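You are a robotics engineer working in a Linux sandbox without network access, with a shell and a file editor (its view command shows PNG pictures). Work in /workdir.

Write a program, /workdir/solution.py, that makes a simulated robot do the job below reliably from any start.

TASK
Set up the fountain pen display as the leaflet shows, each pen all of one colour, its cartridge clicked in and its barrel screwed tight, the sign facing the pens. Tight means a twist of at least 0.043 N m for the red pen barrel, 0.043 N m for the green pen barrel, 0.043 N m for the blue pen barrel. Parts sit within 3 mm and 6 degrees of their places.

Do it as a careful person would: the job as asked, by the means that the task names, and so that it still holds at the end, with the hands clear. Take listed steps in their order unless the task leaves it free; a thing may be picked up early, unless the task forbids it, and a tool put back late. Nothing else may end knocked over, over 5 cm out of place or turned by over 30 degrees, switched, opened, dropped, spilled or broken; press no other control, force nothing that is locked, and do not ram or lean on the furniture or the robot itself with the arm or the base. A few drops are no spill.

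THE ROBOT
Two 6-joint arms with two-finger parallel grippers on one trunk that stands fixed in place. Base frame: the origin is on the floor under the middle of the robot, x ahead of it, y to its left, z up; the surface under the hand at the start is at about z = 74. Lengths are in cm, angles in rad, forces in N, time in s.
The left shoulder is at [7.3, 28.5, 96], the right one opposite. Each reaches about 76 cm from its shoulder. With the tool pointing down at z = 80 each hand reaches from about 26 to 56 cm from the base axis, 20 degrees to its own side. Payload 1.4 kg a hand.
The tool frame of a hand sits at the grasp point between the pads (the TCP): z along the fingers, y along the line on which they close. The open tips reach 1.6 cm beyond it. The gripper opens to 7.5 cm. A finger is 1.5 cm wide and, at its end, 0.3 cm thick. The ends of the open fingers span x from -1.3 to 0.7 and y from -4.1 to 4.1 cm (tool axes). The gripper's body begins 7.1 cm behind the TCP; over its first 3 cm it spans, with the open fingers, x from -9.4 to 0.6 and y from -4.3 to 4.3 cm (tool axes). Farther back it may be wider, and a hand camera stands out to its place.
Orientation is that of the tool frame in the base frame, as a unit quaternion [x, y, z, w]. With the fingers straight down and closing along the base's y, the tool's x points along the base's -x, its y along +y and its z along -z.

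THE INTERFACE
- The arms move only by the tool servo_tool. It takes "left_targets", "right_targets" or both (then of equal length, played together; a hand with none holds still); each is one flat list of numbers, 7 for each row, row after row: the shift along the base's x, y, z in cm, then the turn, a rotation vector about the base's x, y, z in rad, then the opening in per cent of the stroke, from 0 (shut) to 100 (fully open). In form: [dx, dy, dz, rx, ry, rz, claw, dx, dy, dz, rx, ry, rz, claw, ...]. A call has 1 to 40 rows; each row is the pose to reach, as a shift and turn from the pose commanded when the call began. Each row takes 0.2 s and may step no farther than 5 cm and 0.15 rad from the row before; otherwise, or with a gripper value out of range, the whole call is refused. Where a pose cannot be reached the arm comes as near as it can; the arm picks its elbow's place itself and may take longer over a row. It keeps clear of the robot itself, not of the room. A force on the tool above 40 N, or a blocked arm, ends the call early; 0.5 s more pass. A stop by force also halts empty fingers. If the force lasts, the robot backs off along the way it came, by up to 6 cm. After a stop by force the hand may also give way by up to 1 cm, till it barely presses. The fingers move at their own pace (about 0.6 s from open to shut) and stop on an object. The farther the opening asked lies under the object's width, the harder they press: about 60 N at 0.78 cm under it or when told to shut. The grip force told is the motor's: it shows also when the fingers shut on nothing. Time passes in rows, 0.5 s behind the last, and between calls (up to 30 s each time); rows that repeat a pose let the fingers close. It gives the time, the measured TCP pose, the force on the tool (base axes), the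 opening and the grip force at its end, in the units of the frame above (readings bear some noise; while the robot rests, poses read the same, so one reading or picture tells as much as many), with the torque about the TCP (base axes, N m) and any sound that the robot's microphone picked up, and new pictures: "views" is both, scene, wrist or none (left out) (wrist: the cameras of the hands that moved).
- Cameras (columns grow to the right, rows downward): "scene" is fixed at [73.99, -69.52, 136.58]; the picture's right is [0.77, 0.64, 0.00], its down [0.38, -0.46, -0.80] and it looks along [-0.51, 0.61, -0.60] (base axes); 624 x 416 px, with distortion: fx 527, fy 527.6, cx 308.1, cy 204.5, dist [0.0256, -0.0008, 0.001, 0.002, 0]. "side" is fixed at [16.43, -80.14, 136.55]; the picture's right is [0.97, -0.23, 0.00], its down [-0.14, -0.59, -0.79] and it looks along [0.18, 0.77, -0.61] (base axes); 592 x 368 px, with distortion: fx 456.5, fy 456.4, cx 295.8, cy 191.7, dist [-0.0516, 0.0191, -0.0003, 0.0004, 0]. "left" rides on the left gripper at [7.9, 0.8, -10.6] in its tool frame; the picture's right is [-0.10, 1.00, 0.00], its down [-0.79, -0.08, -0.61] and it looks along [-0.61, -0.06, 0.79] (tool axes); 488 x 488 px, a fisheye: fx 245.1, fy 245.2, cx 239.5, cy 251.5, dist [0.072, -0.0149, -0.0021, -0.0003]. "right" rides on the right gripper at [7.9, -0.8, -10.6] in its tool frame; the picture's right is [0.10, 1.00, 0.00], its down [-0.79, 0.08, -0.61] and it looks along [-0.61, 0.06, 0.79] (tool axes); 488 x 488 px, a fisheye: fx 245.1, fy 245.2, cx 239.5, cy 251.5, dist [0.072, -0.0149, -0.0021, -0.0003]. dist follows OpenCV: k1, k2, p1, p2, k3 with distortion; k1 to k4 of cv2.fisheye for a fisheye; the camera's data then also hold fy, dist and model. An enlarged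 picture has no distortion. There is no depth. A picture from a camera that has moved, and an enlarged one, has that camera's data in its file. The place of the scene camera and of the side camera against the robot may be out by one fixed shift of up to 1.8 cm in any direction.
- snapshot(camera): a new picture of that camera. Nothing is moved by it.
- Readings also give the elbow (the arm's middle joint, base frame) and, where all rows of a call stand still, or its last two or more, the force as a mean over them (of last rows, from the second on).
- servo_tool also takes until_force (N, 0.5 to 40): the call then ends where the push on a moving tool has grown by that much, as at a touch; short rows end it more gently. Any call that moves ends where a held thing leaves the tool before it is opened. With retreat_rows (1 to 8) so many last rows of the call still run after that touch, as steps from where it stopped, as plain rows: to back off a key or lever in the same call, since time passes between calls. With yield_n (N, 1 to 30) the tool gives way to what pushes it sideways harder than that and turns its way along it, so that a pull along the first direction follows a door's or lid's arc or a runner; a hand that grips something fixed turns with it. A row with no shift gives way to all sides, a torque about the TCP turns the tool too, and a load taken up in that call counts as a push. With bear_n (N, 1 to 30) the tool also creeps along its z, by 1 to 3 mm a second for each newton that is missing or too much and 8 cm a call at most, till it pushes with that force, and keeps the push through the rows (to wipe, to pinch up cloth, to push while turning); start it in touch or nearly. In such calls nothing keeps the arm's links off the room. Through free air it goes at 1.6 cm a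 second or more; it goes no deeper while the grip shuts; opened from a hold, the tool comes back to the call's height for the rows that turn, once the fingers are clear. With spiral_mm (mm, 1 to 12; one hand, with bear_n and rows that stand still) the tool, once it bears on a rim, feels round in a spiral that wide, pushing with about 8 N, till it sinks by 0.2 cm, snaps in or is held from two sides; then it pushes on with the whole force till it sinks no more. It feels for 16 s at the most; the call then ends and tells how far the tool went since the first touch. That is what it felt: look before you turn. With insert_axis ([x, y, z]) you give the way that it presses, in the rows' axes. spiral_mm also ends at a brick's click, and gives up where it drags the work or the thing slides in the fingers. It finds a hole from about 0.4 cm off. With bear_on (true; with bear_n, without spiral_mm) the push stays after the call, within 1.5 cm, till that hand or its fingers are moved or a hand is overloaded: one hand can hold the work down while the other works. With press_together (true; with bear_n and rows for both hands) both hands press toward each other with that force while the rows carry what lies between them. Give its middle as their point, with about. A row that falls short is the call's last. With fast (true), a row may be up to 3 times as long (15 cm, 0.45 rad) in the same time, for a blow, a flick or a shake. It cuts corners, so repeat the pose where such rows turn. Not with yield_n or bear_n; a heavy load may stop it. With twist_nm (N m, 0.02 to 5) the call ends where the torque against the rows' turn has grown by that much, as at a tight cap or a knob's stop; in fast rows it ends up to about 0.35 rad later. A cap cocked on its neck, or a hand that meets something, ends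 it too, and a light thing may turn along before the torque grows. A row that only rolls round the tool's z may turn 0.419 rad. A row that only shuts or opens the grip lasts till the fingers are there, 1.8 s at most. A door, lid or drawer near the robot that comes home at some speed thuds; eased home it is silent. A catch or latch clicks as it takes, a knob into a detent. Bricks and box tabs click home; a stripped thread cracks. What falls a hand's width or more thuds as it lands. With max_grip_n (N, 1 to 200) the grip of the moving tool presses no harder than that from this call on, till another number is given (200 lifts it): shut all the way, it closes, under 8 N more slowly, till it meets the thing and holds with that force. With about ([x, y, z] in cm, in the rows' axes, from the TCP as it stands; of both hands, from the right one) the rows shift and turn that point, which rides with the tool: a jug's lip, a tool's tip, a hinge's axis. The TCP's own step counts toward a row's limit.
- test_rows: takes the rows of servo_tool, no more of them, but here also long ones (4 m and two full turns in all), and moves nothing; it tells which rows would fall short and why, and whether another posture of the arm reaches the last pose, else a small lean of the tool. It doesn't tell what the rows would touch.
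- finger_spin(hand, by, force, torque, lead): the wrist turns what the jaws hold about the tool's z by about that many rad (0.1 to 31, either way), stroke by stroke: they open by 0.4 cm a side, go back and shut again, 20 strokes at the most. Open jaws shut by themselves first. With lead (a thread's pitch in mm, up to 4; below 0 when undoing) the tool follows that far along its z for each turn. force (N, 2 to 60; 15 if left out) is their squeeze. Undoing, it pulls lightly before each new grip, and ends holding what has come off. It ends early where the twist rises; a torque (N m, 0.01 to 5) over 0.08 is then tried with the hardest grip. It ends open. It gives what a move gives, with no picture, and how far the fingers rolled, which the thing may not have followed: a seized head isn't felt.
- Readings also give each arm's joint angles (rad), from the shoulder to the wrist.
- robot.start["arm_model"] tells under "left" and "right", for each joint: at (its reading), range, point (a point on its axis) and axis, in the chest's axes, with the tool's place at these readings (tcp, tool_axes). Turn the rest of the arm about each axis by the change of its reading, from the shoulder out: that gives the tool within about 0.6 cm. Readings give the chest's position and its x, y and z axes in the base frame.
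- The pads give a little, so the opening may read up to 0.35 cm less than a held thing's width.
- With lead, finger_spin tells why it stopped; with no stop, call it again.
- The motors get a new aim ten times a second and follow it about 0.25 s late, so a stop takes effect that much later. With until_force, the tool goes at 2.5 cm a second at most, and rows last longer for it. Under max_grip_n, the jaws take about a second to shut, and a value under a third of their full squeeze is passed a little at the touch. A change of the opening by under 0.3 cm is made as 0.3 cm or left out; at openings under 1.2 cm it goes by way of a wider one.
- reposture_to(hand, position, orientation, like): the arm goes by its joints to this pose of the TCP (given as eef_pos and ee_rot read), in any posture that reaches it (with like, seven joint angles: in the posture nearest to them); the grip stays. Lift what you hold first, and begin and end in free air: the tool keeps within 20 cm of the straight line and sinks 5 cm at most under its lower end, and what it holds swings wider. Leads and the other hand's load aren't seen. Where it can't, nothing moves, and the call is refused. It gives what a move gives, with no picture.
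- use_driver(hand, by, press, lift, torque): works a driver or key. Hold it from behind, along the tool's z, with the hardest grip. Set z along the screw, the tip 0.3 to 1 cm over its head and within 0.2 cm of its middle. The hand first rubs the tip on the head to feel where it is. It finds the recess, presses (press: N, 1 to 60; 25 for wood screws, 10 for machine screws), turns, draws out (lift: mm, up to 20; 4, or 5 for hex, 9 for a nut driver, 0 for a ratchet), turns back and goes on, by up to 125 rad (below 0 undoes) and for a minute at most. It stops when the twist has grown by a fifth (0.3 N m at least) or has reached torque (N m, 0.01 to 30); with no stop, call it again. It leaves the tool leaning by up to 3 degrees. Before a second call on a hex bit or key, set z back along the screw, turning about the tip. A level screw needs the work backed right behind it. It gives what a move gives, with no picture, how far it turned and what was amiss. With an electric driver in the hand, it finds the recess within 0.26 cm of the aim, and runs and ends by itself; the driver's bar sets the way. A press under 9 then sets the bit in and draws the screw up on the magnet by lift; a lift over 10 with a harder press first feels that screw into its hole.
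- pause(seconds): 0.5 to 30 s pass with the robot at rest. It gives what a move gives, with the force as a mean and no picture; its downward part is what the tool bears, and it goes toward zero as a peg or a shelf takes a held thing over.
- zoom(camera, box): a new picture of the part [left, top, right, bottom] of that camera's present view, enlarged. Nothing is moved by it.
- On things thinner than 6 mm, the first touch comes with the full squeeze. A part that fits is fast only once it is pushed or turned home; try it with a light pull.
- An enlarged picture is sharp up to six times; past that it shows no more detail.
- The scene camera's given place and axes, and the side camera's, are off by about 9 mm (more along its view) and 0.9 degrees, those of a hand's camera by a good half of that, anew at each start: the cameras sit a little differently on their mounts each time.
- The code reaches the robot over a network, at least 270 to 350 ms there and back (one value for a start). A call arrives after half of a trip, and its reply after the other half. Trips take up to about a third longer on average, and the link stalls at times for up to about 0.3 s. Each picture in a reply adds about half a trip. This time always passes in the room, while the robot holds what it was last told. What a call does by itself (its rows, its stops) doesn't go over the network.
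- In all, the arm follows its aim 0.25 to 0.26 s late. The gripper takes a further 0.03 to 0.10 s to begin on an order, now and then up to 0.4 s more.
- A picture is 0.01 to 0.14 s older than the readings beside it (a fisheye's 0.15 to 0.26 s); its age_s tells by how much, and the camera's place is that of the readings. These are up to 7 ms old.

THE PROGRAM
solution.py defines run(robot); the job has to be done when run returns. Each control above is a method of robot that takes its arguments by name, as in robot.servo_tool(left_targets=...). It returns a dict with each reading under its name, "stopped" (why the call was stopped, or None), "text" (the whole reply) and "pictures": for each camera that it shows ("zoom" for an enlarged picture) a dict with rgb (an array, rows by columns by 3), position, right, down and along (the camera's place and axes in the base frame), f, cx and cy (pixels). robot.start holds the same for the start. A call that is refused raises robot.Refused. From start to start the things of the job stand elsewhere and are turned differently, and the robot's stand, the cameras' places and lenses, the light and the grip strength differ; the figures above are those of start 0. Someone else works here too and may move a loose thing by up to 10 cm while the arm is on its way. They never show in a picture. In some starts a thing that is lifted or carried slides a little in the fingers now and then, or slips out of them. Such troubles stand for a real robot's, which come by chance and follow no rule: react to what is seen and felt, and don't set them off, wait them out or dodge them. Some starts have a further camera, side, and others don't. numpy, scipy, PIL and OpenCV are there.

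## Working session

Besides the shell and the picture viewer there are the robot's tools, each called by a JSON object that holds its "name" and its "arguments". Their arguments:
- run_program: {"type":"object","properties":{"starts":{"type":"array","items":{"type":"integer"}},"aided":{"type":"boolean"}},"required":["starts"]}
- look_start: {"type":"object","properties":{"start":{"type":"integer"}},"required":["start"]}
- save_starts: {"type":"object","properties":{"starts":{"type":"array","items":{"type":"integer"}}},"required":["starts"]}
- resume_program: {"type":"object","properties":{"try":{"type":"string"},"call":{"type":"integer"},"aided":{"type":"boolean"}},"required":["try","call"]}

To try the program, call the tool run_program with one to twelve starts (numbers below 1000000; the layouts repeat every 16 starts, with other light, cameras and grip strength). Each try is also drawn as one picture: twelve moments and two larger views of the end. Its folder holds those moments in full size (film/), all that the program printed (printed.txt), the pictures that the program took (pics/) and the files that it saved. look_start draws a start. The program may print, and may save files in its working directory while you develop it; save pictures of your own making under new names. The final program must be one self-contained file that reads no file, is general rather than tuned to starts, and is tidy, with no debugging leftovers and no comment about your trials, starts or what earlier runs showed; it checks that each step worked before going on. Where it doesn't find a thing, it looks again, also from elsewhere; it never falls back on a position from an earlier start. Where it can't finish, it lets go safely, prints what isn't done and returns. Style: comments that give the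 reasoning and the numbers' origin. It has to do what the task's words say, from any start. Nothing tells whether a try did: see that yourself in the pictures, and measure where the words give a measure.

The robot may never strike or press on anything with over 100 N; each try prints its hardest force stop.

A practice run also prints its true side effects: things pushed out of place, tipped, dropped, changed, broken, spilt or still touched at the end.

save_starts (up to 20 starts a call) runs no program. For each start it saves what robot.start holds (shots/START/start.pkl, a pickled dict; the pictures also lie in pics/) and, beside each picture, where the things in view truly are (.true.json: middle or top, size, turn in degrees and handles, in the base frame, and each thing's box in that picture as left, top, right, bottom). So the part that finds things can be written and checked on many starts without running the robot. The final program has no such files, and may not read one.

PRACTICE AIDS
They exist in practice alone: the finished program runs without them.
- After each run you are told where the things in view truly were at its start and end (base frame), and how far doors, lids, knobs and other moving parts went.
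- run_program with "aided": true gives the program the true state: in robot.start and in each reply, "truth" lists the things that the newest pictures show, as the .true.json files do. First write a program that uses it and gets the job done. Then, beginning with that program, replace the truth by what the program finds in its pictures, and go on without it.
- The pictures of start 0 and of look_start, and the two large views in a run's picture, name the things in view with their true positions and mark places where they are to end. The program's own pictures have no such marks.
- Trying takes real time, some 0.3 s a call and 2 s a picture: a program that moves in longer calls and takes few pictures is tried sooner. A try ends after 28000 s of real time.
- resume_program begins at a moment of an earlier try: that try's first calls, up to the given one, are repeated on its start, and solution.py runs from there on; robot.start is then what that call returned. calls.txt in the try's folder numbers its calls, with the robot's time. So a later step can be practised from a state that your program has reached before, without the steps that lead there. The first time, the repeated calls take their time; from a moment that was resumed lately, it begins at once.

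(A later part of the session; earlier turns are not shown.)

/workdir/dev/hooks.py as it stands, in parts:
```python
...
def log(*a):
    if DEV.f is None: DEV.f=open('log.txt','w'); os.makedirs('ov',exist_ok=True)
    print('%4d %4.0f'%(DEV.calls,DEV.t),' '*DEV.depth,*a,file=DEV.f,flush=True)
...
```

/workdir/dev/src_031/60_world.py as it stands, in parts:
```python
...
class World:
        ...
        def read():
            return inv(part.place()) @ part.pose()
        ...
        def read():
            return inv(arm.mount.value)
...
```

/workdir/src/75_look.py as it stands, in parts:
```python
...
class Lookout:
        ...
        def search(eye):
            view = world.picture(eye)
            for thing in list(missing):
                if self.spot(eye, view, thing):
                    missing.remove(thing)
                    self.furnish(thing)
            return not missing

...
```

```bash
cd /workdir && sed -n '417,744p' runs/032_start129/log.txt | grep -v "sees \(stand\|nib holder\|barrel holder\)" | cut -c1-170 | sed -n '1,50p;95,215p'
```

```text
 175  320     > pick left blue nib unit grip(tilt -65 w 1.26 span 2.17 c 2.9) 3.67
 175  320      > reach_for left blue nib unit grip(tilt -65 w 1.26 span 2.17 c 2.9) 3.67
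 176  335         right 27 rows at [ 23.1 -50.2  99.1] miss mm [ 1.2 -1.7  0.7] q [ 0 -4 -1 -8  0 -5]
 177  341         left 24 rows at [63.  16.2 82.2] miss mm [0.3 3.1 6.5] q [  5   1 -28  30   0   0]
 178  341       > close_in left  [0.  0.  1.6]  0.25
 179  344          left 9 rows at [63.1 15.8 78.7] miss mm [ 1.3 -0.5  6.3] q [  0 -16   9  -5   2   3]
 181  348          left 8 rows at [63.1 15.6 77.9] miss mm [ 1.2 -2.2 -1.7] q [-4  8 -8 -4 -2 -2]
 183  351          left 9 rows at [63.  15.7 78.4] miss mm [ 0.  -1.6  2.7] q [-3 -8  5 -2 -2 -4]
 185  354         left 8 rows at [62.9 15.9 76.5] miss mm [-1.6  0.1  9.8] q [  0 -19  -2  26   2  -2]
 185  354      > shut_on left blue nib unit grip(tilt -65 w 1.26 span 2.17 c 2.9)
 186  356         left grip (0, 45) -> gap 1.32 force 39.6
 187  359        left 9 rows at [62.9 16.1 79.2] miss mm [ -4.6   1.5 -16.1] q [  1  21  15 -10   2   1]
 188  359     > hand_over left blue nib unit {(<sol.Grip object at 0x7fd4946c0590>, 2): np.float64(1.556979170234084), (<sol.Grip object at 0x7fd4946c0590>, 3): np.float6
 189  365        left 21 rows at [38.3 10.  94.2] miss mm [ 3.3 -0.2  1.7] q [ 3 -1 -6 -7  1  4]
 190  365        left roll -0.1
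 190  365        left sees blue nib unit 0.91/88 su 0.9 d [0.1 6.1 0.3] r [-0.4  4.  -0.1]
 192  374        right 30 rows at [34.3  2.5 94.1] miss mm [ 3.  -1.2 -0.9] q [-8 -2 -6 17 -4  0]
 193  374        left roll 0.9
 193  374        left sees blue nib unit 0.89/89 su 0.7 d [0.  0.1 0.2] r [-0.1  0.1 -0.1]
 194  374        right roll 1.3
 194  374        right sees blue nib unit 0.85/119 su 1.6 d [ 0.8 -0.8  0.2] r [-0.3 -0.  -0.3]
 194  374      > close_in right  [-0.8  -1.38 -0.06]  0.15
 195  378         right 9 rows at [35.8  6.  94.3] miss mm [-2.2 -0.3  1. ] q [ 4 -6  8 -3  4  3]
 196  378         right roll 0.0
 196  378         right sees blue nib unit 0.92/76 su 2.0 d [0.9 0.3 0.7] r [-0.2  0.2 -0. ]
 197  381         right 8 rows at [36.1  6.1 94.3] miss mm [0.5 0.4 1.6] q [  0   3  -1 -10  -1  -3]
 198  381         right roll -0.0
 198  381         right sees blue nib unit 0.93/76 su 1.4 d [0.1 0.2 0.3] r [-0.   0.1 -0.1]
 199  384         right 8 rows at [36.   6.1 94. ] miss mm [-0.2 -0.  -0.9] q [0 0 0 5 0 0]
 200  384         right roll -0.0
 200  384         right sees blue nib unit 0.92/76 su 1.3 d [0.1 0.1 0.2] r [-0.   0.  -0.1]
 200  384      > close_in right  [-0.9  -1.54 -0.07]  0.12
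 201  387         right 7 rows at [36.5  7.2 94.2] miss mm [-1.2  1.3  0.6] q [ 4  3  0 -8  3  3]
 202  387         right roll -0.1
 202  387         right sees blue nib unit 0.93/76 su 1.1 d [0.2 0.2 0.1] r [-0.  0. -0.]
 203  390         right 9 rows at [36.6  7.1 94.2] miss mm [ 0.3  0.1 -0.2] q [ 1  1 -1  1  3  0]
 204  390         right roll -0.2
 204  390         right sees blue nib unit 0.92/76 su 1.5 d [0.2 0.2 0.2] r [-0.  0. -0.]
 204  390      > shut_on right blue nib unit grip(tilt 45 w 1.11 span 1.11 c 0.7)
 205  393         right grip (0, 45) -> gap 1.42 force 45.0
 205  393   TROUBLE the right hand shut to 1.42 cm on the blue nib unit
 205  393   > recover blue nib unit 1
 205  393    > free_hands blue nib unit
 205  393     > back_off right
 207  396        right grip (2.5999999999999996,) -> gap 2.60 force 0.0
 209  399        right 11 rows at [34.3  3.  93.7] miss mm [ 1.2  0.8 -2.6] q [-1  8 -6  5  0 -1]
 209  399     > back_off left
 212  404        left 10 rows at [38.7 11.2 98.8] miss mm [-1.2  0.4 -1. ] q [ 1 -1  7 -1  3  2]
 212  404    > track stand
 213  404    > track nib holder
 242  463         side MISSES barrel holder 0.75/27
 242  463         side roll 2.7
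 242  463         side sees blue nib unit 0.77/60 su 1.7 d [0.1 0.  0. ] r [ 0. -0.  0.]
 243  467         right 7 rows at [45.8 -0.9 85. ] miss mm [ 0.3  0.2 -1.7] q [ 0  3  4 -9 -1  1]
 244  467         right sees blue nib unit 0.97/91 su 1.0 d [ 0. -0.  0.] r [-0.   0.  -0.2]
 245  467         scene roll -0.9
 245  467         scene sees blue nib unit 0.93/40 su 1.4 d [-0.1  0.  -0.1] r [-0.  -0.1 -0. ]
 246  467         side MISSES barrel holder 0.76/25
 246  467         side sees blue nib unit 0.75/60 su 1.1 d [0. 0. 0.] r [ 0.  -0.1  0. ]
 247  472         right 7 rows at [45.8 -1.  85.2] miss mm [ 0.2 -0.1  0. ] q [-1  0 -1  1 -2 -3]
 248  472         right sees blue nib unit 0.96/90 su 0.8 d [0. 0. 0.] r [-0.   0.  -0.1]
 249  472         scene roll -0.3
 249  472         scene sees blue nib unit 0.93/40 su 1.3 d [-0.1  0.  -0. ] r [-0. -0. -0.]
 250  472         side MISSES barrel holder 0.79/28
 250  472         side roll -0.0
 250  472         side sees blue nib unit 0.73/60 su 1.1 d [0. 0. 0.] r [ 0. -0.  0.]
 250  472      > close_in right  [0.  0.  1.3]  0.08
 251  476         right 6 rows at [45.6 -0.9 83.4] miss mm [-1.2  0.9  1.6] q [ 3 -3 -5 12  0  4]
 252  476         right sees blue nib unit 0.87/98 su 1.9 d [0.1 0.  0. ] r [-0.1  0.   0.1]
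 253  479         right 7 rows at [45.6 -1.  83.2] miss mm [-1.4  0.2 -0.5] q [ 4 -2  6 -3  5  1]
 254  479         right sees blue nib unit 0.79/98 su 1.7 d [ 0.1  0.  -0. ] r [-0.1 -0.   0.1]
 255  481       !! servo_tool stopped in row 5 (right hand): the held thing left the tool; the commanded pose is now the measured one stopped in row 5 (right hand): the h
 255  481       STOCK right
 255  481   TROUBLE the right arm did not get there: stopped in row 5 (right hand): the held thing left the tool; the commanded pose is now the measured one
 255  481   > recover blue nib unit 2
 255  481    > free_hands None
 255  481     > back_off right
 257  484        right grip (1.2,) -> gap 1.20 force 0.0
 259  488        right 11 rows at [45.9 -1.4 88.3] miss mm [-1.6 -1.1 -5.7] q [ 0  6 10 -7  0  1]
 259  488    > track stand
 260  488    > track nib holder
 261  488    > track barrel holder
 262  488    > sees blue nib unit
 262  488     > go_and_see right [46.69 -0.92 80.82]
 263  491        right 3 rows at [44.9 -1.1 87.5] miss mm [1.  0.8 4.5] q [  0 -11   4  -6   1   0]
 264  491       right MISSES blue nib unit 0.07/133
 265  491       scene roll 1.7
 265  491       scene MISSES blue nib unit 0.71/133
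 266  491       side MISSES barrel holder 0.77/23
 266  491       side MISSES blue nib unit 0.22/133
 266  491    > stands blue nib unit
 266  491    > find [blue nib unit]
 267  499       right 24 rows at [ 23.2 -50.   98.9] miss mm [ 2.   0.2 -1.4] q [  5  16 -11   8  -1   2]
 269  499     > go_and_see right [46.69 -0.92 74.  ]
 269  499     > go_and_see left [36.  6. 74.]
 270  506        left 19 rows at [37.4  8.1 93.3] miss mm [1.6 1.1 1.2] q [  1   2 -10   8  -9  -5]
 271  506     > go_and_see left [58.  6. 74.]
 272  510        left 9 rows at [53.8 19.6 91.9] miss mm [1.4 0.7 1.8] q [  1   4 -14   7  -3   8]
 273  510     > go_and_see right [ 36. -12.  74.]
 274  516        left 21 rows at [23.  49.7 98.9] miss mm [-0.3 -3.4 -1.3] q [ -2 -13  19  -9   5 -10]
 275  520        right 16 rows at [ 37.3 -13.9  93.1] miss mm [-0.9 -0.6  2.5] q [  0 -13   6   0   3   4]
 276  520     > go_and_see right [ 58. -12.  74.]
 277  524        right 9 rows at [ 53.4 -25.7  91.6] miss mm [-4.7 -2.1  2.2] q [ -5 -15  15   7   1 -11]
 278  524     > go_and_see left [36. 24. 74.]
 279  530        right 20 rows at [ 23.5 -50.3  99.1] miss mm [ 5.1 -3.3  0.8] q [  4  20 -26   3  -2   6]
 280  534        left 15 rows at [36.5 26.3 93.2] miss mm [-0.   0.6 -0.1] q [-1  1 -3  3 -5 -1]
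 281  534     > go_and_see left [58. 24. 74.]
 281  534     > go_and_see right [ 36. -30.  74.]
 282  539        left 15 rows at [23.1 49.8 98.7] miss mm [ 0.8 -1.8 -2.5] q [-2 -1 12 -8  5 -5]
 283  542        right 13 rows at [ 36.9 -32.3  93. ] miss mm [ 2.1 -0.9  1.4] q [ 3 -2 -7 -1  7  4]
 284  542     > go_and_see right [ 58. -30.  74.]
 285  547        right 8 rows at [ 51.6 -25.8  91.4] miss mm [-2.1 -2.1 -0.2] q [-7 -1  1  8 -8 -1]
 286  547     > go_and_see left [36. 42. 74.]
 287  552        right 16 rows at [ 23.1 -50.   98.8] miss mm [ 0.8 -0.1 -2.5] q [  3  -6  15 -18   2  -1]
 288  556        left 13 rows at [35.6 44.4 93.3] miss mm [-0.6  0.9  1.5] q [ 2  1 -8  8 -3  8]
 289  556     > go_and_see left [58. 42. 74.]
 290  562        left 14 rows at [58.8 41.7 90.2] miss mm [-0.6  0.8  0.5] q [ 1 -1  0  2 -2 -1]
 291  562     > go_and_see right [ 36. -45.  74.]
 292  567        left 16 rows at [23.3 50.  99. ] miss mm [ 3.  -0.1  0.4] q [-9 -1 -2 -6 -2 -4]
 293  571        right 16 rows at [ 35.1 -47.2  93. ] miss mm [-0.2 -0.9  1.5] q [-1 -4 -2  2  4  1]
 294  571     > go_and_see right [ 58. -45.  74.]
 296  585        right 34 rows at [ 52.4 -32.   91.4] miss mm [-1.3 -0.5 -0.6] q [-2  3 -6 11 -5 -4]
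 297  585   > install blue nib unit
 297  585   TROUBLE cannot find the blue nib unit
 297  585   > free_hands
 297  585    > back_off right
 300  591       right 11 rows at [ 52.2 -32.   95.8] miss mm [-1.8  0.  -5.3] q [  0  -1  22 -11   0  -2]
 300  591  CHECKPOINT 2 300
 300  591  > persist blue nib unit
 300  591   > install blue nib unit
 300  591   TROUBLE cannot find the blue nib unit
 300  591   > recover blue nib unit 1
 300  591    > free_hands blue nib unit
 300  591     > back_off right
 301  592    > track stand
 302  592    > track nib holder
 303  592       scene MISSES nib holder 0.54/64
 305  592       search scene nib holder none
 306  592       search scene nib holder none
 307  592    > track barrel holder
 308  592    > sees blue nib unit
 308  592     > go_and_see right [46.69 -0.92 80.84]
 309  600        right 14 rows at [43.7  0.1 86.9] miss mm [1.2 0.2 3.9] q [-1 -6 -3  1  3  2]
 310  600       right MISSES blue nib unit 0.47/129
 311  600       scene roll -0.7
 311  600       scene sees blue nib unit 0.71/133 su 3.4 d [ -2.7  14.5 -11.6] r [ 0. -0.  0.]
 312  600   > install blue nib unit
 312  600    > fetch blue nib unit
 312  600     > pick left blue nib unit grip(tilt 20 w 1.11 span 1.11 c 0.0) 2.61
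 312  600      > reach_for left blue nib unit grip(tilt 20 w 1.11 span 1.11 c 0.0) 2.61
 313  611         right 24 rows at [ 22.9 -50.   98.9] miss mm [-0.8  0.3 -1.2] q [ 1  2  3  0  3 -2]
 314  617         left 25 rows at [45.8 -2.1 88.5] miss mm [ 2.9  1.9 -1.6] q [ 8  5 -2 -4  5  2]
 315  617         left MISSES blue nib unit 0.05/133
 316  617         scene roll -0.1
 316  617         scene sees blue nib unit 0.71/133 su 1.9 d [-0.  -0.   0.1] r [-0.  0.  0.]
 317  617       > close_in left  [0.  0.  1.6]  0.25
 318  621          left 7 rows at [45.6 -2.2 85.4] miss mm [1.5 1.4 2.4] q [ 2 -9  9 -7 -5  1]
 319  621          left MISSES stand 0.80/95
 319  621          left MISSES barrel holder 0.43/19
 319  621          left MISSES blue nib unit 0.05/133
 320  621          scene roll 1.0
 320  621          scene MISSES blue nib unit 0.59/78
 321  621          side MISSES blue nib unit 0.13/64
 321  621   TROUBLE the blue nib unit is not where it was
 321  621   > recover blue nib unit 2
 321  621    > free_hands None
 321  621     > back_off left
 324  628        left 11 rows at [45.7 -2.1 89.8] miss mm [ 0.2  1.3 -5.7] q [  2   0  22 -19   1   0]
 324  628    > track stand
 325  628    > track nib holder
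 326  628    > track barrel holder
```

```bash
cd /workdir && cat dev/V; dev/V 032_start129 3 0.75 254 264 265 268 271 310 311 315 275
```

```text
#!/bin/bash
# dev/V RUN cols scale n1 n2 ... : overlays by call number
d=$(ls -d /workdir/runs/$1* | tail -1); c=$2; s=$3; shift 3; fs=""
for n in "$@"; do fs="$fs $(ls $d/ov/$(printf %04d $n)_*)"; done
python /workdir/dev/mont.py /workdir/dev/a.png $c x$s $fsls: cannot access '/workdir/runs/032_start129/ov/0275_*': No such file or directory
```

View /workdir/dev/a.png

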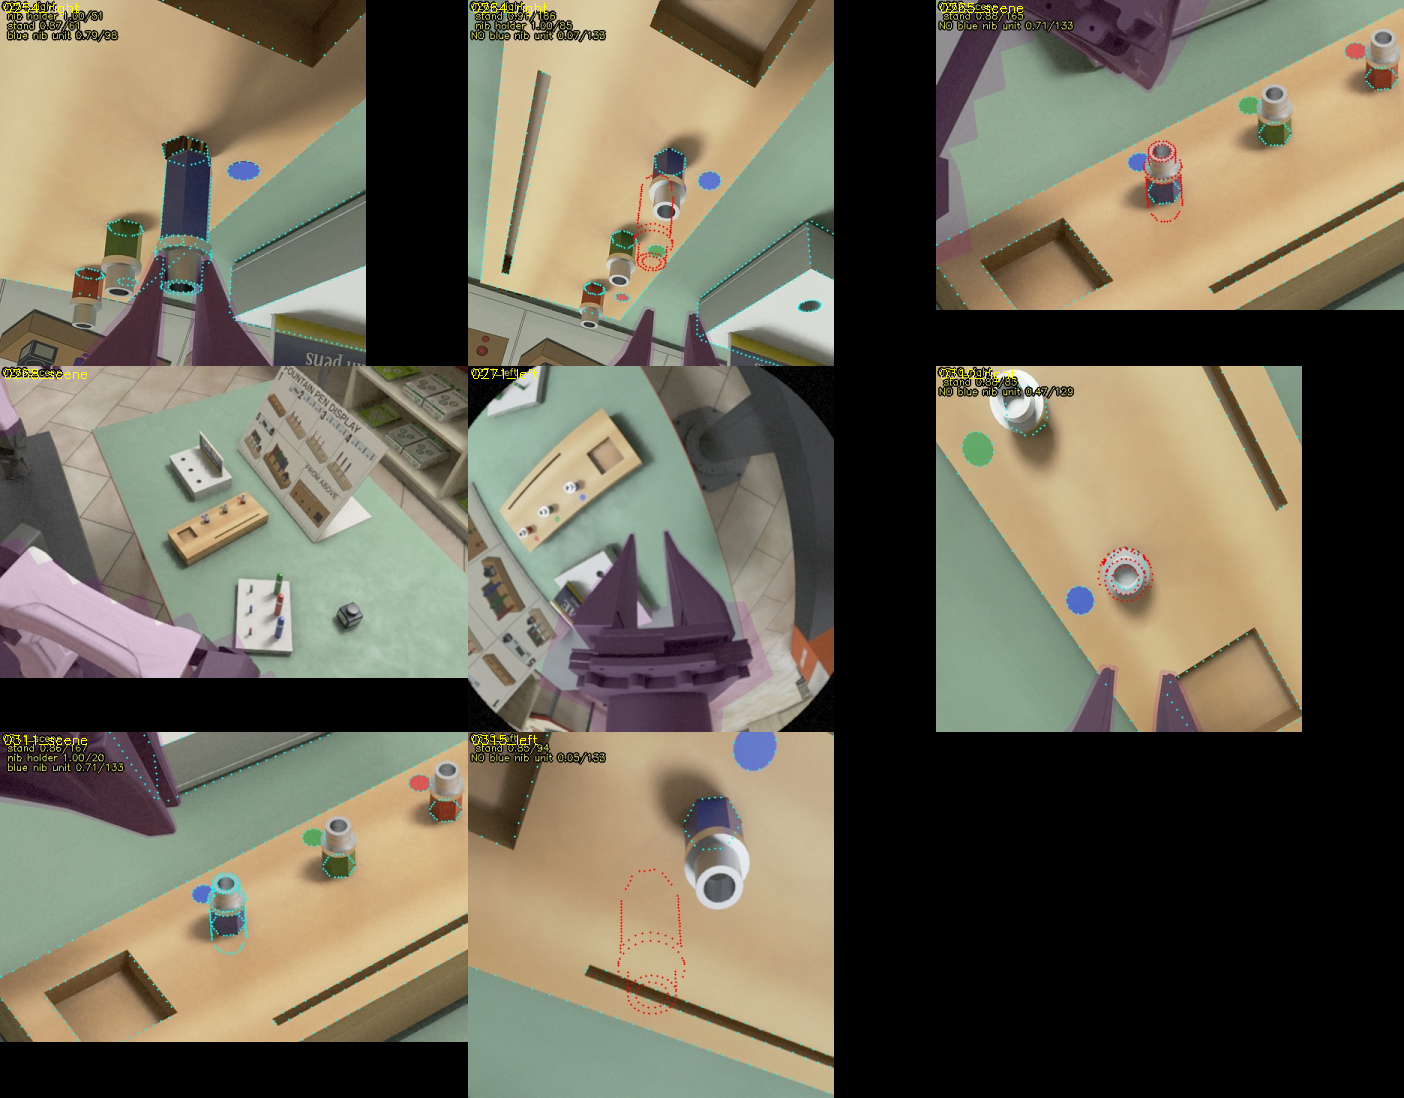

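```bash
cd /workdir && cat > dev/an21.py <<'EOF'
import glob,re
for f in sorted(glob.glob('runs/03*/log.txt')):
    L=open(f).read().split('\n')
    for i,l in enumerate(L):
        m=re.search(r'(left|right) MISSES ((?:red|green|blue) \w+(?: unit)?|sign|bottle) (\S+)',l)
        if not m: continue
        res=[]
        for k in L[i+1:i+14]:
            if re.search(r'>|rows at|TROUBLE|(left|right) (sees|MISSES)',k): break
            n=re.search(r'(scene|side) (sees|MISSES) '+m[2]+r' (\S+)',k)
            if n: res.append(' '.join(n.groups()))
        if any('sees' in r for r in res):
            nxt=next((re.sub(r' +',' ',k)[:70] for k in L[i+1:] if re.search('TROUBLE|OFF',k)),'')
            print(f[5:17],l[:4],m[2],m[3],res,'->',nxt)
EOF
python dev/an21.py | cut -c1-200 | tail -50
```

```text
030_start100  858 bottle 0.53/124 ['scene MISSES 0.57/86', 'side sees 0.76/117'] ->  917 1731 OFF bottle aside 0.02 height 0.00 + 0.00 lean 0.7
030_start100  862 bottle 0.56/124 ['scene sees 0.70/73'] ->  917 1731 OFF bottle aside 0.02 height 0.00 + 0.00 lean 0.7
030_start100  865 bottle 0.54/124 ['scene MISSES 0.56/73', 'side sees 0.84/82'] ->  917 1731 OFF bottle aside 0.02 height 0.00 + 0.00 lean 0.7
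030_start103   48 red nib unit 0.49/91 ['scene MISSES 0.10/67', 'side sees 0.86/91'] ->  77 149 TROUBLE the right arm did not get there: stopped in row 2 (rig
030_start103  242 blue nib unit 0.43/91 ['scene sees 0.84/49'] ->  298 528 OFF blue nib unit aside 0.02 height -0.02 + 0.00 lean 0.3
030_start103 1036 bottle 0.58/124 ['side sees 0.86/22'] -> 1068 2065 OFF bottle aside 0.01 height -0.05 + 0.00 lean 1.2
030_start104  103 blue nib unit 0.46/91 ['scene sees 1.00/91'] ->  169 290 OFF blue nib unit aside 0.01 height -0.02 + 0.00 lean 0.3
030_start104  762 bottle 0.52/124 ['scene sees 0.70/156'] ->  796 1604 OFF bottle aside 0.03 height -0.04 + 0.00 lean 0.9
030_start104  765 bottle 0.52/124 ['scene sees 0.69/139'] ->  796 1604 OFF bottle aside 0.03 height -0.04 + 0.00 lean 0.9
030_start105  671 bottle 0.55/124 ['scene sees 0.78/124'] ->  713 1478 OFF bottle aside 0.05 height -0.20 + 0.00 lean 2.0
030_start105  674 bottle 0.44/120 ['scene sees 0.78/121'] ->  713 1478 OFF bottle aside 0.05 height -0.20 + 0.00 lean 2.0
030_start106  555 green barrel 0.08/89 ['scene sees 0.94/87'] ->  607 1244 OFF green barrel aside 0.01 height -0.30 + -0.23 lean 0.3
030_start106  782 bottle 0.50/124 ['scene sees 0.79/74'] ->  812 1692 TROUBLE the left hand cannot set the bottle in place
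030_start106  827 bottle 0.48/124 ['scene sees 0.71/124'] ->  866 1794 OFF bottle aside 0.09 height -0.26 + 0.00 lean 2.5
030_start106  830 bottle 0.55/124 ['scene sees 0.69/98'] ->  866 1794 OFF bottle aside 0.09 height -0.26 + 0.00 lean 2.5
030_start107  734 bottle 0.59/124 ['scene sees 0.76/120'] ->  764 1549 OFF bottle aside 0.02 height -0.01 + 0.00 lean 1.0
030_start107  737 bottle 0.52/124 ['scene sees 0.73/87'] ->  764 1549 OFF bottle aside 0.02 height -0.01 + 0.00 lean 1.0
030_start109  833 bottle 0.59/123 ['scene sees 0.65/57'] ->  875 1782 OFF bottle aside 0.03 height -0.02 + 0.00 lean 0.8
030_start109  836 bottle 0.49/123 ['scene sees 0.79/62'] ->  875 1782 OFF bottle aside 0.03 height -0.02 + 0.00 lean 0.8
030_start111  863 bottle 0.58/118 ['scene sees 0.70/118'] ->  903 1747 OFF bottle aside 0.06 height -0.24 + 0.00 lean 1.6
030_start96/  107 green nib unit 0.45/52 ['scene sees 0.91/51'] ->  170 309 OFF green nib unit aside 0.01 height -0.01 + 0.00 lean 0.1
030_start96/  268 blue cartridge 0.59/22 ['scene sees 0.86/14'] ->  334 558 OFF blue cartridge aside 0.02 height -0.01 + -0.02 lean 0.2
030_start96/  746 bottle 0.55/124 ['scene sees 0.80/116'] ->  788 1574 OFF bottle aside 0.05 height 0.02 + 0.00 lean 0.6
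030_start96/  749 bottle 0.54/124 ['scene sees 0.83/116'] ->  788 1574 OFF bottle aside 0.05 height 0.02 + 0.00 lean 0.6
030_start98/  244 blue nib unit 0.40/90 ['scene sees 0.86/78'] ->  322 584 OFF blue nib unit aside 0.01 height -0.00 + 0.00 lean 0.2
030_start98/  863 bottle 0.56/153 ['scene sees 0.71/58'] ->  890 1708 OFF bottle aside 0.02 height 0.04 + 0.00 lean 0.6
031_start112  119 green nib unit 0.60/25 ['scene sees 0.85/80'] ->  185 333 OFF green nib unit aside 0.01 height -0.00 + 0.00 lean 0.1
031_start112  122 green nib unit 0.49/16 ['scene sees 0.80/90'] ->  185 333 OFF green nib unit aside 0.01 height -0.00 + 0.00 lean 0.1
031_start112  187 red nib unit 0.47/91 ['scene sees 0.99/91'] ->  250 449 OFF red nib unit aside 0.01 height 0.00 + 0.00 lean 0.2
031_start116  731 sign 0.38/93 ['scene sees 0.82/106', 'scene sees 0.81/104', 'side MISSES 0.39/84'] ->  734 1516 OFF BAD sign aside 0.53 height -0.21 + 0.00 lean 17.3
031_start116  757 sign 0.10/125 ['scene sees 0.86/28'] ->  760 1575 TROUBLE the left hand shut to 0.00 cm on the sign
031_start118  137 green nib unit 0.53/133 ['scene sees 0.93/81'] ->  138 268 TROUBLE the left arm cannot reach along its way
031_start119   47 red nib unit 0.60/95 ['scene sees 0.72/118'] ->  107 188 OFF red nib unit aside 0.02 height 0.01 + 0.00 lean 0.3
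031_start124  119 green nib unit 0.59/48 ['scene sees 0.80/60'] ->  126 215 TROUBLE the green nib unit is not where it was
031_start124  154 green nib unit 0.00/133 ['scene sees 0.69/133'] ->  160 284 TROUBLE the left hand shut to 0.00 cm on the green nib unit
031_start124  157 green nib unit 0.07/133 ['scene sees 0.70/119'] ->  160 284 TROUBLE the left hand shut to 0.00 cm on the green nib unit
031_start125   51 blue nib unit 0.30/91 ['scene sees 0.97/105'] ->  136 242 OFF blue nib unit aside 0.01 height 0.00 + 0.00 lean 0.1
031_start125   54 blue nib unit 0.80/91 ['scene sees 1.00/51'] ->  136 242 OFF blue nib unit aside 0.01 height 0.00 + 0.00 lean 0.1
031_start125  206 red nib unit 0.11/85 ['scene MISSES 0.05/91', 'side sees 0.71/40'] ->  214 384 TROUBLE the left hand shut to 0.00 cm on the red nib unit
031_start125  210 red nib unit 0.14/70 ['scene MISSES 0.07/48', 'side sees 0.85/29'] ->  214 384 TROUBLE the left hand shut to 0.00 cm on the red nib unit
031_start125  237 red nib unit 0.71/74 ['scene sees 0.89/54'] ->  312 553 OFF red nib unit aside 0.01 height -0.02 + 0.00 lean 0.2
032_start118   43 green nib unit 0.33/133 ['scene sees 0.94/91'] ->  45 93 TROUBLE seen from near, the green nib unit needs another grip
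032_start129  109 green nib unit 0.26/91 ['scene sees 0.93/133', 'side sees 0.92/91'] ->  175 320 OFF green nib unit aside 0.02 height -0.00 + 0.00 lean 0.1
032_start129  117 green nib unit 0.54/91 ['scene sees 0.74/133', 'side sees 0.90/56'] ->  175 320 OFF green nib unit aside 0.02 height -0.00 + 0.00 lean 0.1
032_start129  310 blue nib unit 0.47/129 ['scene sees 0.71/133'] ->  321 621 TROUBLE the blue nib unit is not where it was
032_start129  315 blue nib unit 0.05/133 ['scene sees 0.71/133'] ->  321 621 TROUBLE the blue nib unit is not where it was
032_start129  330 blue nib unit 0.06/133 ['scene sees 0.71/133', 'side MISSES 0.10/133'] ->  364 749 TROUBLE cannot find the blue nib unit
032_start130  280 blue nib unit 0.27/91 ['scene sees 0.83/54', 'side sees 0.91/91'] ->  338 665 OFF blue nib unit aside 0.02 height -0.01 + 0.00 lean 0.2
032_start134   46 green nib unit 0.51/133 ['scene sees 0.92/73', 'side sees 0.83/116'] ->  48 106 TROUBLE the left arm cannot reach along its way
032_start135  194 green nib unit 0.42/91 ['scene sees 0.78/91', 'side sees 0.81/91'] ->  249 483 OFF green nib unit aside 0.01 height -0.01 + 0.00 lean 0.2
```

```bash
cd /workdir && sed -n '1335,1660p' runs/032_start119/log.txt | grep -v "sees \(stand\|nib holder\|barrel holder\|red nib\|red cart\)\|MISSES nib holder\|MISSES barrel holder" | cut -c1-150 | head -130
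```

```text
 542  934    > set_in right red barrel
 543  940       right 19 rows at [64.4  4.3 93.1] miss mm [-6.  -1.6 13. ] q [  4 -51  51  -8   8   5]
 544  940       right sees red barrel 0.92/66 su 0.4 d [-0.2 -0.  -0. ] r [-0.1 -0.1  0. ]
 545  940       right sees red barrel 1.00/57 su 1.3 d [-0.  -0.1  0. ] r [-0. -0. -0.]
 546  940       scene sees red barrel 1.00/47 su 0.9 d [-1.7 -0.8 -0.7] r [ 1.  1. -0.]
 547  940       side sees red barrel 1.00/28 su 0.7 d [-0.3  0.2  0.4] r [-0.1 -0.4  0. ]
 547  940     > land right red barrel
 547  940      > close_in right  [0.  0.  1.5]  0.12
 548  945         right 8 rows at [64.7  4.6 90.8] miss mm [-4.1 -0.3 10.2] q [  2 -35  30   0  -1   2]
 549  945         right sees red barrel 0.98/62 su 1.0 d [-0.6 -2.7  1.2] r [-1.  -0.8 -0.1]
 550  945         scene sees red barrel 1.00/47 su 1.0 d [-1.9 -0.8 -0.3] r [ 1.   0.9 -0.3]
 551  945         side sees red barrel 1.00/28 su 0.6 d [-0.2  0.2  0.3] r [-0.1 -0.2 -0. ]
 552  950         right 6 rows at [65.   4.5 90.6] miss mm [-1.2 -0.7  7.9] q [  0 -22  16  -2  -3  -4]
 553  950         right sees red barrel 0.91/61 su 1.8 d [-0.1 -0.2  0.1] r [-0.1 -0.1 -0. ]
 554  950         scene sees red barrel 0.88/42 su 1.7 d [-0.2  0.  -0. ] r [-0.  0.  0.]
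 555  950         side sees red barrel 1.00/28 su 1.1 d [-0.   0.   0.1] r [-0. -0.  0.]
 556  954         right 6 rows at [64.9  4.4 89.3] miss mm [-2.4 -2.3 -4.9] q [-2  2  1 17 -1  2]
 557  954         right sees red barrel 0.93/63 su 1.7 d [-0.  -0.1  0.1] r [-0. -0.  0.]
 558  954         scene sees red barrel 0.98/39 su 1.5 d [ 0.1 -0.   0. ] r [0. 0. 0.]
 559  954         side sees red barrel 1.00/30 su 0.6 d [-0. -0. -0.] r [ 0. -0. -0.]
 560  959         right 8 rows at [65.3  4.7 90.2] miss mm [1.5 1.3 3.5] q [ 0  0 -5 -6 -1  0]
 561  959         right sees red barrel 0.93/62 su 1.7 d [-0.  -0.1  0. ] r [-0. -0.  0.]
 562  959         scene sees red barrel 0.97/42 su 1.3 d [-0.  -0.1 -0. ] r [-0.  0. -0.]
 563  959         side sees red barrel 1.00/28 su 0.7 d [ 0.  0. -0.] r [-0. -0. -0.]
 564  963        right 6 rows at [65.6  4.9 89.3] miss mm [4.9 3.8 8.6] q [  2  -1  -3 -35   4   2]
 564  963   TROUBLE the red barrel rests on the cartridge
 564  963   > recover red barrel 1
 564  963    > free_hands red barrel
 564  963     > back_off right
 567  968        right 10 rows at [64.9  5.  91.9] miss mm [ -7.1   0.2 -24.2] q [  9 -16 113 -79  16   0]
 567  968    > track stand
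 568  968    > track nib holder
 569  968    > track barrel holder
 571  968      right sees red barrel 0.81/66 su 1.6 d [ 0.1 -0.3 -0.6] r [-1.1  0.   0. ]
 571  968   > install red barrel
 571  968    > fetch red barrel
 571  968    > set_in right red barrel
 572  972       right 4 rows at [64.4  4.7 90.3] miss mm [ -6.5  -0.8 -15.6] q [  6  -8  63 -34   6  -3]
 573  972       right sees red barrel 0.88/66 su 1.6 d [0.1 0.1 1.5] r [ 0.5 -0.1 -0.1]
 574  972       right sees red barrel 0.81/64 su 0.9 d [ 0.  -0.   0.2] r [ 0. -0. -0.]
 575  972       scene sees red barrel 0.99/59 su 0.9 d [-1.1 -0.6 -0.3] r [ 0.5  0.9 -0.8]
 576  972       side sees red barrel 1.00/31 su 0.8 d [-0.1  0.1  0.2] r [-0.  -0.1 -0.1]
 576  972     > land right red barrel
 576  972      > close_in right  [0.  0.  1.5]  0.12
 577  977         right 7 rows at [64.7  4.9 89.3] miss mm [-2.7  1.1 -4.4] q [  6 -10  40 -35   9  -2]
 578  977         right sees red barrel 0.95/62 su 2.1 d [ 0.3 -0.4  0.1] r [-0.  -0.2 -0. ]
 579  977         scene sees red barrel 0.95/52 su 1.0 d [0. 0. 0.] r [ 0.1  0.  -0.1]
 580  977         side sees red barrel 1.00/31 su 0.9 d [ 0.1 -0.  -0.1] r [ 0. -0. -0.]
 581  982         right 8 rows at [64.8  4.7 89.3] miss mm [-2.6 -1.8 -5.5] q [ 0 -5 22 -5  5  6]
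 582  982         right sees red barrel 0.94/64 su 1.9 d [ 0.1 -0.1  0. ] r [-0.  -0.1 -0.1]
 583  982         scene sees red barrel 0.96/47 su 1.3 d [-0.1 -0.  -0. ] r [ 0.  0. -0.]
 584  982         side sees red barrel 1.00/31 su 0.7 d [ 0.1 -0.  -0. ] r [ 0. -0. -0.]
 585  987         right 8 rows at [64.9  4.7 89.2] miss mm [-1.6 -1.6 -6.6] q [-2  2 12 -2 -6 -6]
 586  987         right sees red barrel 0.95/63 su 1.7 d [ 0. -0.  0.] r [-0.  -0.1 -0. ]
 587  987         scene sees red barrel 0.96/47 su 1.3 d [-0.1 -0.   0. ] r [ 0.  0. -0.]
 588  987         side sees red barrel 1.00/32 su 0.5 d [0. 0. 0.] r [-0. -0. -0.]
 589  992         right 8 rows at [65.1  4.5 89.3] miss mm [ 0.3 -1.6 -5.1] q [ -3  12 -12  13  -2  -3]
 590  992         right sees red barrel 0.91/63 su 1.6 d [ 0. -0.  0.] r [-0. -0. -0.]
 591  992         scene sees red barrel 1.00/47 su 1.0 d [-0. -0. -0.] r [ 0.  0. -0.]
 592  992         side sees red barrel 1.00/32 su 1.1 d [ 0.1  0.  -0. ] r [-0. -0. -0.]
 593  996        right 4 rows at [65.1  4.8 88.9] miss mm [0.9 0.7 4.3] q [ 0 -3 -7  3  0  3]
 594  999        right 9 rows at [65.   4.9 86.4] miss mm [-0.3  1.9  1.4] q [ 2 -1 -2  0 -1 11]
 594  999     > settle right red barrel
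 594  999      > probe right red barrel
 595 1000         right 4 rows at [65.   4.9 86.2] miss mm [-0.6  0.3 -1.4] q [ 2  2  1 -1  6  6]
 596 1000         right sees red barrel 0.93/48 su 1.5 d [ 0.1 -0.2  0.1] r [-0.2 -0.1  0. ]
 597 1000         scene sees red barrel 0.97/36 su 1.0 d [-0.1 -0.1  0. ] r [0.2 0.  0. ]
 598 1000         side sees red barrel 1.00/23 su 0.4 d [ 0. -0. -0.] r [ 0. -0. -0.]
 598 1000      height -0.05 [0.06 0.29 0.55]
 598 1000      > scrub
 599 1011        right 36 rows at [65.1  4.9 86.4] miss mm [0.5 2.2 0.2] q [  4   2   5 -19   6   0]
 599 1011      > probe right red barrel
 600 1012         right 4 rows at [65.1  4.9 86.3] miss mm [-0.   0.1 -0.7] q [ 0  1  1 -3  0  0]
 601 1012         right sees red barrel 0.93/58 su 1.2 d [-0.  -0.1 -0. ] r [-0.3 -0.1 -0. ]
 602 1012         scene sees red barrel 0.97/37 su 1.3 d [-0.5 -0.1  0.2] r [-0.1  0.1  0. ]
 603 1012         side sees red barrel 1.00/22 su 0.5 d [ 0.1 -0.  -0. ] r [ 0. -0.  0.]
 603 1012      height -0.06 [0.15 0.25 0.54]
 603 1012      > scrub
 604 1023        right 36 rows at [65.2  5.  86.4] miss mm [1.6 2.8 0.3] q [  3  11 -17  -1   6   1]
 604 1023      > probe right red barrel
 605 1024         right 4 rows at [65.2  5.  86.3] miss mm [-0.7  0.5 -0.9] q [1 1 1 1 2 2]
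 606 1024         right sees red barrel 0.93/49 su 1.0 d [ 0.  -0.  -0.1] r [-0.4  0.   0. ]
 607 1024         scene sees red barrel 0.97/36 su 0.9 d [-0.  0.  0.] r [0.2 0.  0. ]
 608 1024         side sees red barrel 1.00/22 su 0.6 d [ 0.1 -0.  -0. ] r [ 0. -0. -0.]
 608 1024      height -0.06 [0.14 0.26 0.54]
 608 1024      > scrub
 609 1034        right 36 rows at [65.3  5.  86.4] miss mm [1.6 2.7 0.5] q [  4  10 -13  -6   9   0]
 609 1034      > probe right red barrel
 610 1036         right 4 rows at [65.3  5.  86.3] miss mm [-0.3 -0.  -1.2] q [0 2 0 0 1 0]
 611 1036         right sees red barrel 0.94/53 su 1.1 d [-0.1  0.  -0.2] r [-0.4  0.   0. ]
 612 1036         scene sees red barrel 0.95/36 su 1.1 d [-0.3 -0.   0.1] r [-0.  0.  0.]
 613 1036         side sees red barrel 1.00/22 su 0.4 d [ 0. -0. -0.] r [ 0.  0. -0.]
 613 1036      height -0.05 [0.19 0.27 0.55]
 613 1036      > scrub
 614 1046        right 36 rows at [65.3  4.9 86.3] miss mm [ 0.8  1.4 -0.8] q [ 2  7 -8 -2  3  2]
 614 1046      > probe right red barrel
 615 1048         right 4 rows at [65.3  4.9 86.2] miss mm [ 0.4  0.4 -0.7] q [  1   6 -10   6   4   0]
 616 1048         right sees red barrel 0.86/56 su 1.1 d [-0.   0.  -0.2] r [-0.5  0.  -0. ]
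 617 1048         scene sees red barrel 0.95/36 su 0.9 d [-0.1 -0.   0. ] r [-0.2  0.1 -0. ]
 618 1048         side sees red barrel 1.00/22 su 0.9 d [ 0.1 -0.  -0. ] r [ 0. -0.  0.]
 618 1048      height -0.06 [0.21 0.17 0.54]
 618 1048      > scrub
 619 1058        right 36 rows at [65.3  4.9 86.3] miss mm [ 1.2  1.2 -0.4] q [  2   8 -12   1   7   5]
 619 1058      > probe right red barrel
 620 1060         right 4 rows at [65.3  4.9 86.3] miss mm [ 0.5  0.5 -0.4] q [  0   7 -17  15   0   0]
 621 1060         right sees red barrel 0.98/58 su 1.3 d [ 0.1  0.1 -0.1] r [-0.4 -0.   0. ]
 622 1060         scene sees red barrel 0.95/37 su 1.8 d [-1.1 -0.2  0.2] r [-1.   0.3 -0. ]
 623 1060         side sees red barrel 1.00/21 su 1.0 d [ 0.1 -0.  -0. ] r [0. 0. 0.]
 623 1060      height -0.07 [0.12 0.17 0.53]
 623 1060      > scrub
 624 1070        right 36 rows at [65.3  4.9 86.3] miss mm [1.8 2.1 0. ] q [  2  10 -15  -2   4   1]
 624 1070      > probe right red barrel
 625 1072         right 4 rows at [65.4  5.  86.3] miss mm [ 1.2  0.5 -0.5] q [  0   9 -19  14   0  -1]
 626 1072         right sees red barrel 0.94/56 su 1.4 d [ 0.2  0.1 -0.3] r [-0.5  0.2 -0. ]
 627 1072         scene sees red barrel 0.97/40 su 1.8 d [-1.1 -0.1  0.3] r [-0.9  0.3  0. ]
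 628 1072         side sees red barrel 1.00/20 su 0.8 d [ 0.1 -0.  -0. ] r [ 0. -0.  0.]
 628 1072      height -0.08 [0.24 0.19 0.52]
 628 1072      > scrub
 629 1082        right 36 rows at [65.4  4.9 86.3] miss mm [2.5 1.8 0.4] q [  2  11 -12 -10   9   3]
 629 1082      > probe right red barrel
 630 1084         right 4 rows at [65.5  5.  86.3] miss mm [ 1.1  0.8 -0.3] q [  2  10 -22  16  10   2]
 631 1084         right sees red barrel 0.96/56 su 1.5 d [ 0.2  0.2 -0.3] r [-0.4  0.3  0. ]
 632 1084         scene sees red barrel 0.91/43 su 1.7 d [-1.1 -0.2  0.2] r [-1.   0.2  0. ]
 633 1084         side sees red barrel 1.00/19 su 0.7 d [-0.1 -0.   0. ] r [-0.  0.  0.]
 633 1084      height -0.06 [0.25 0.19 0.54]
 633 1084   TROUBLE the red barrel does not go into its place
 633 1084   > recover red barrel 2
 633 1084    > free_hands red barrel
 633 1084     > back_off right
 636 1091        right 11 rows at [64.8  5.  88.9] miss mm [ -6.9  -0.3 -23.2] q [  9   5  70 -58  14   0]
```

```bash
cd /workdir && dev/V 032_start119 3 1 596 597 598 631 632 633
```

```text
(no output)
```

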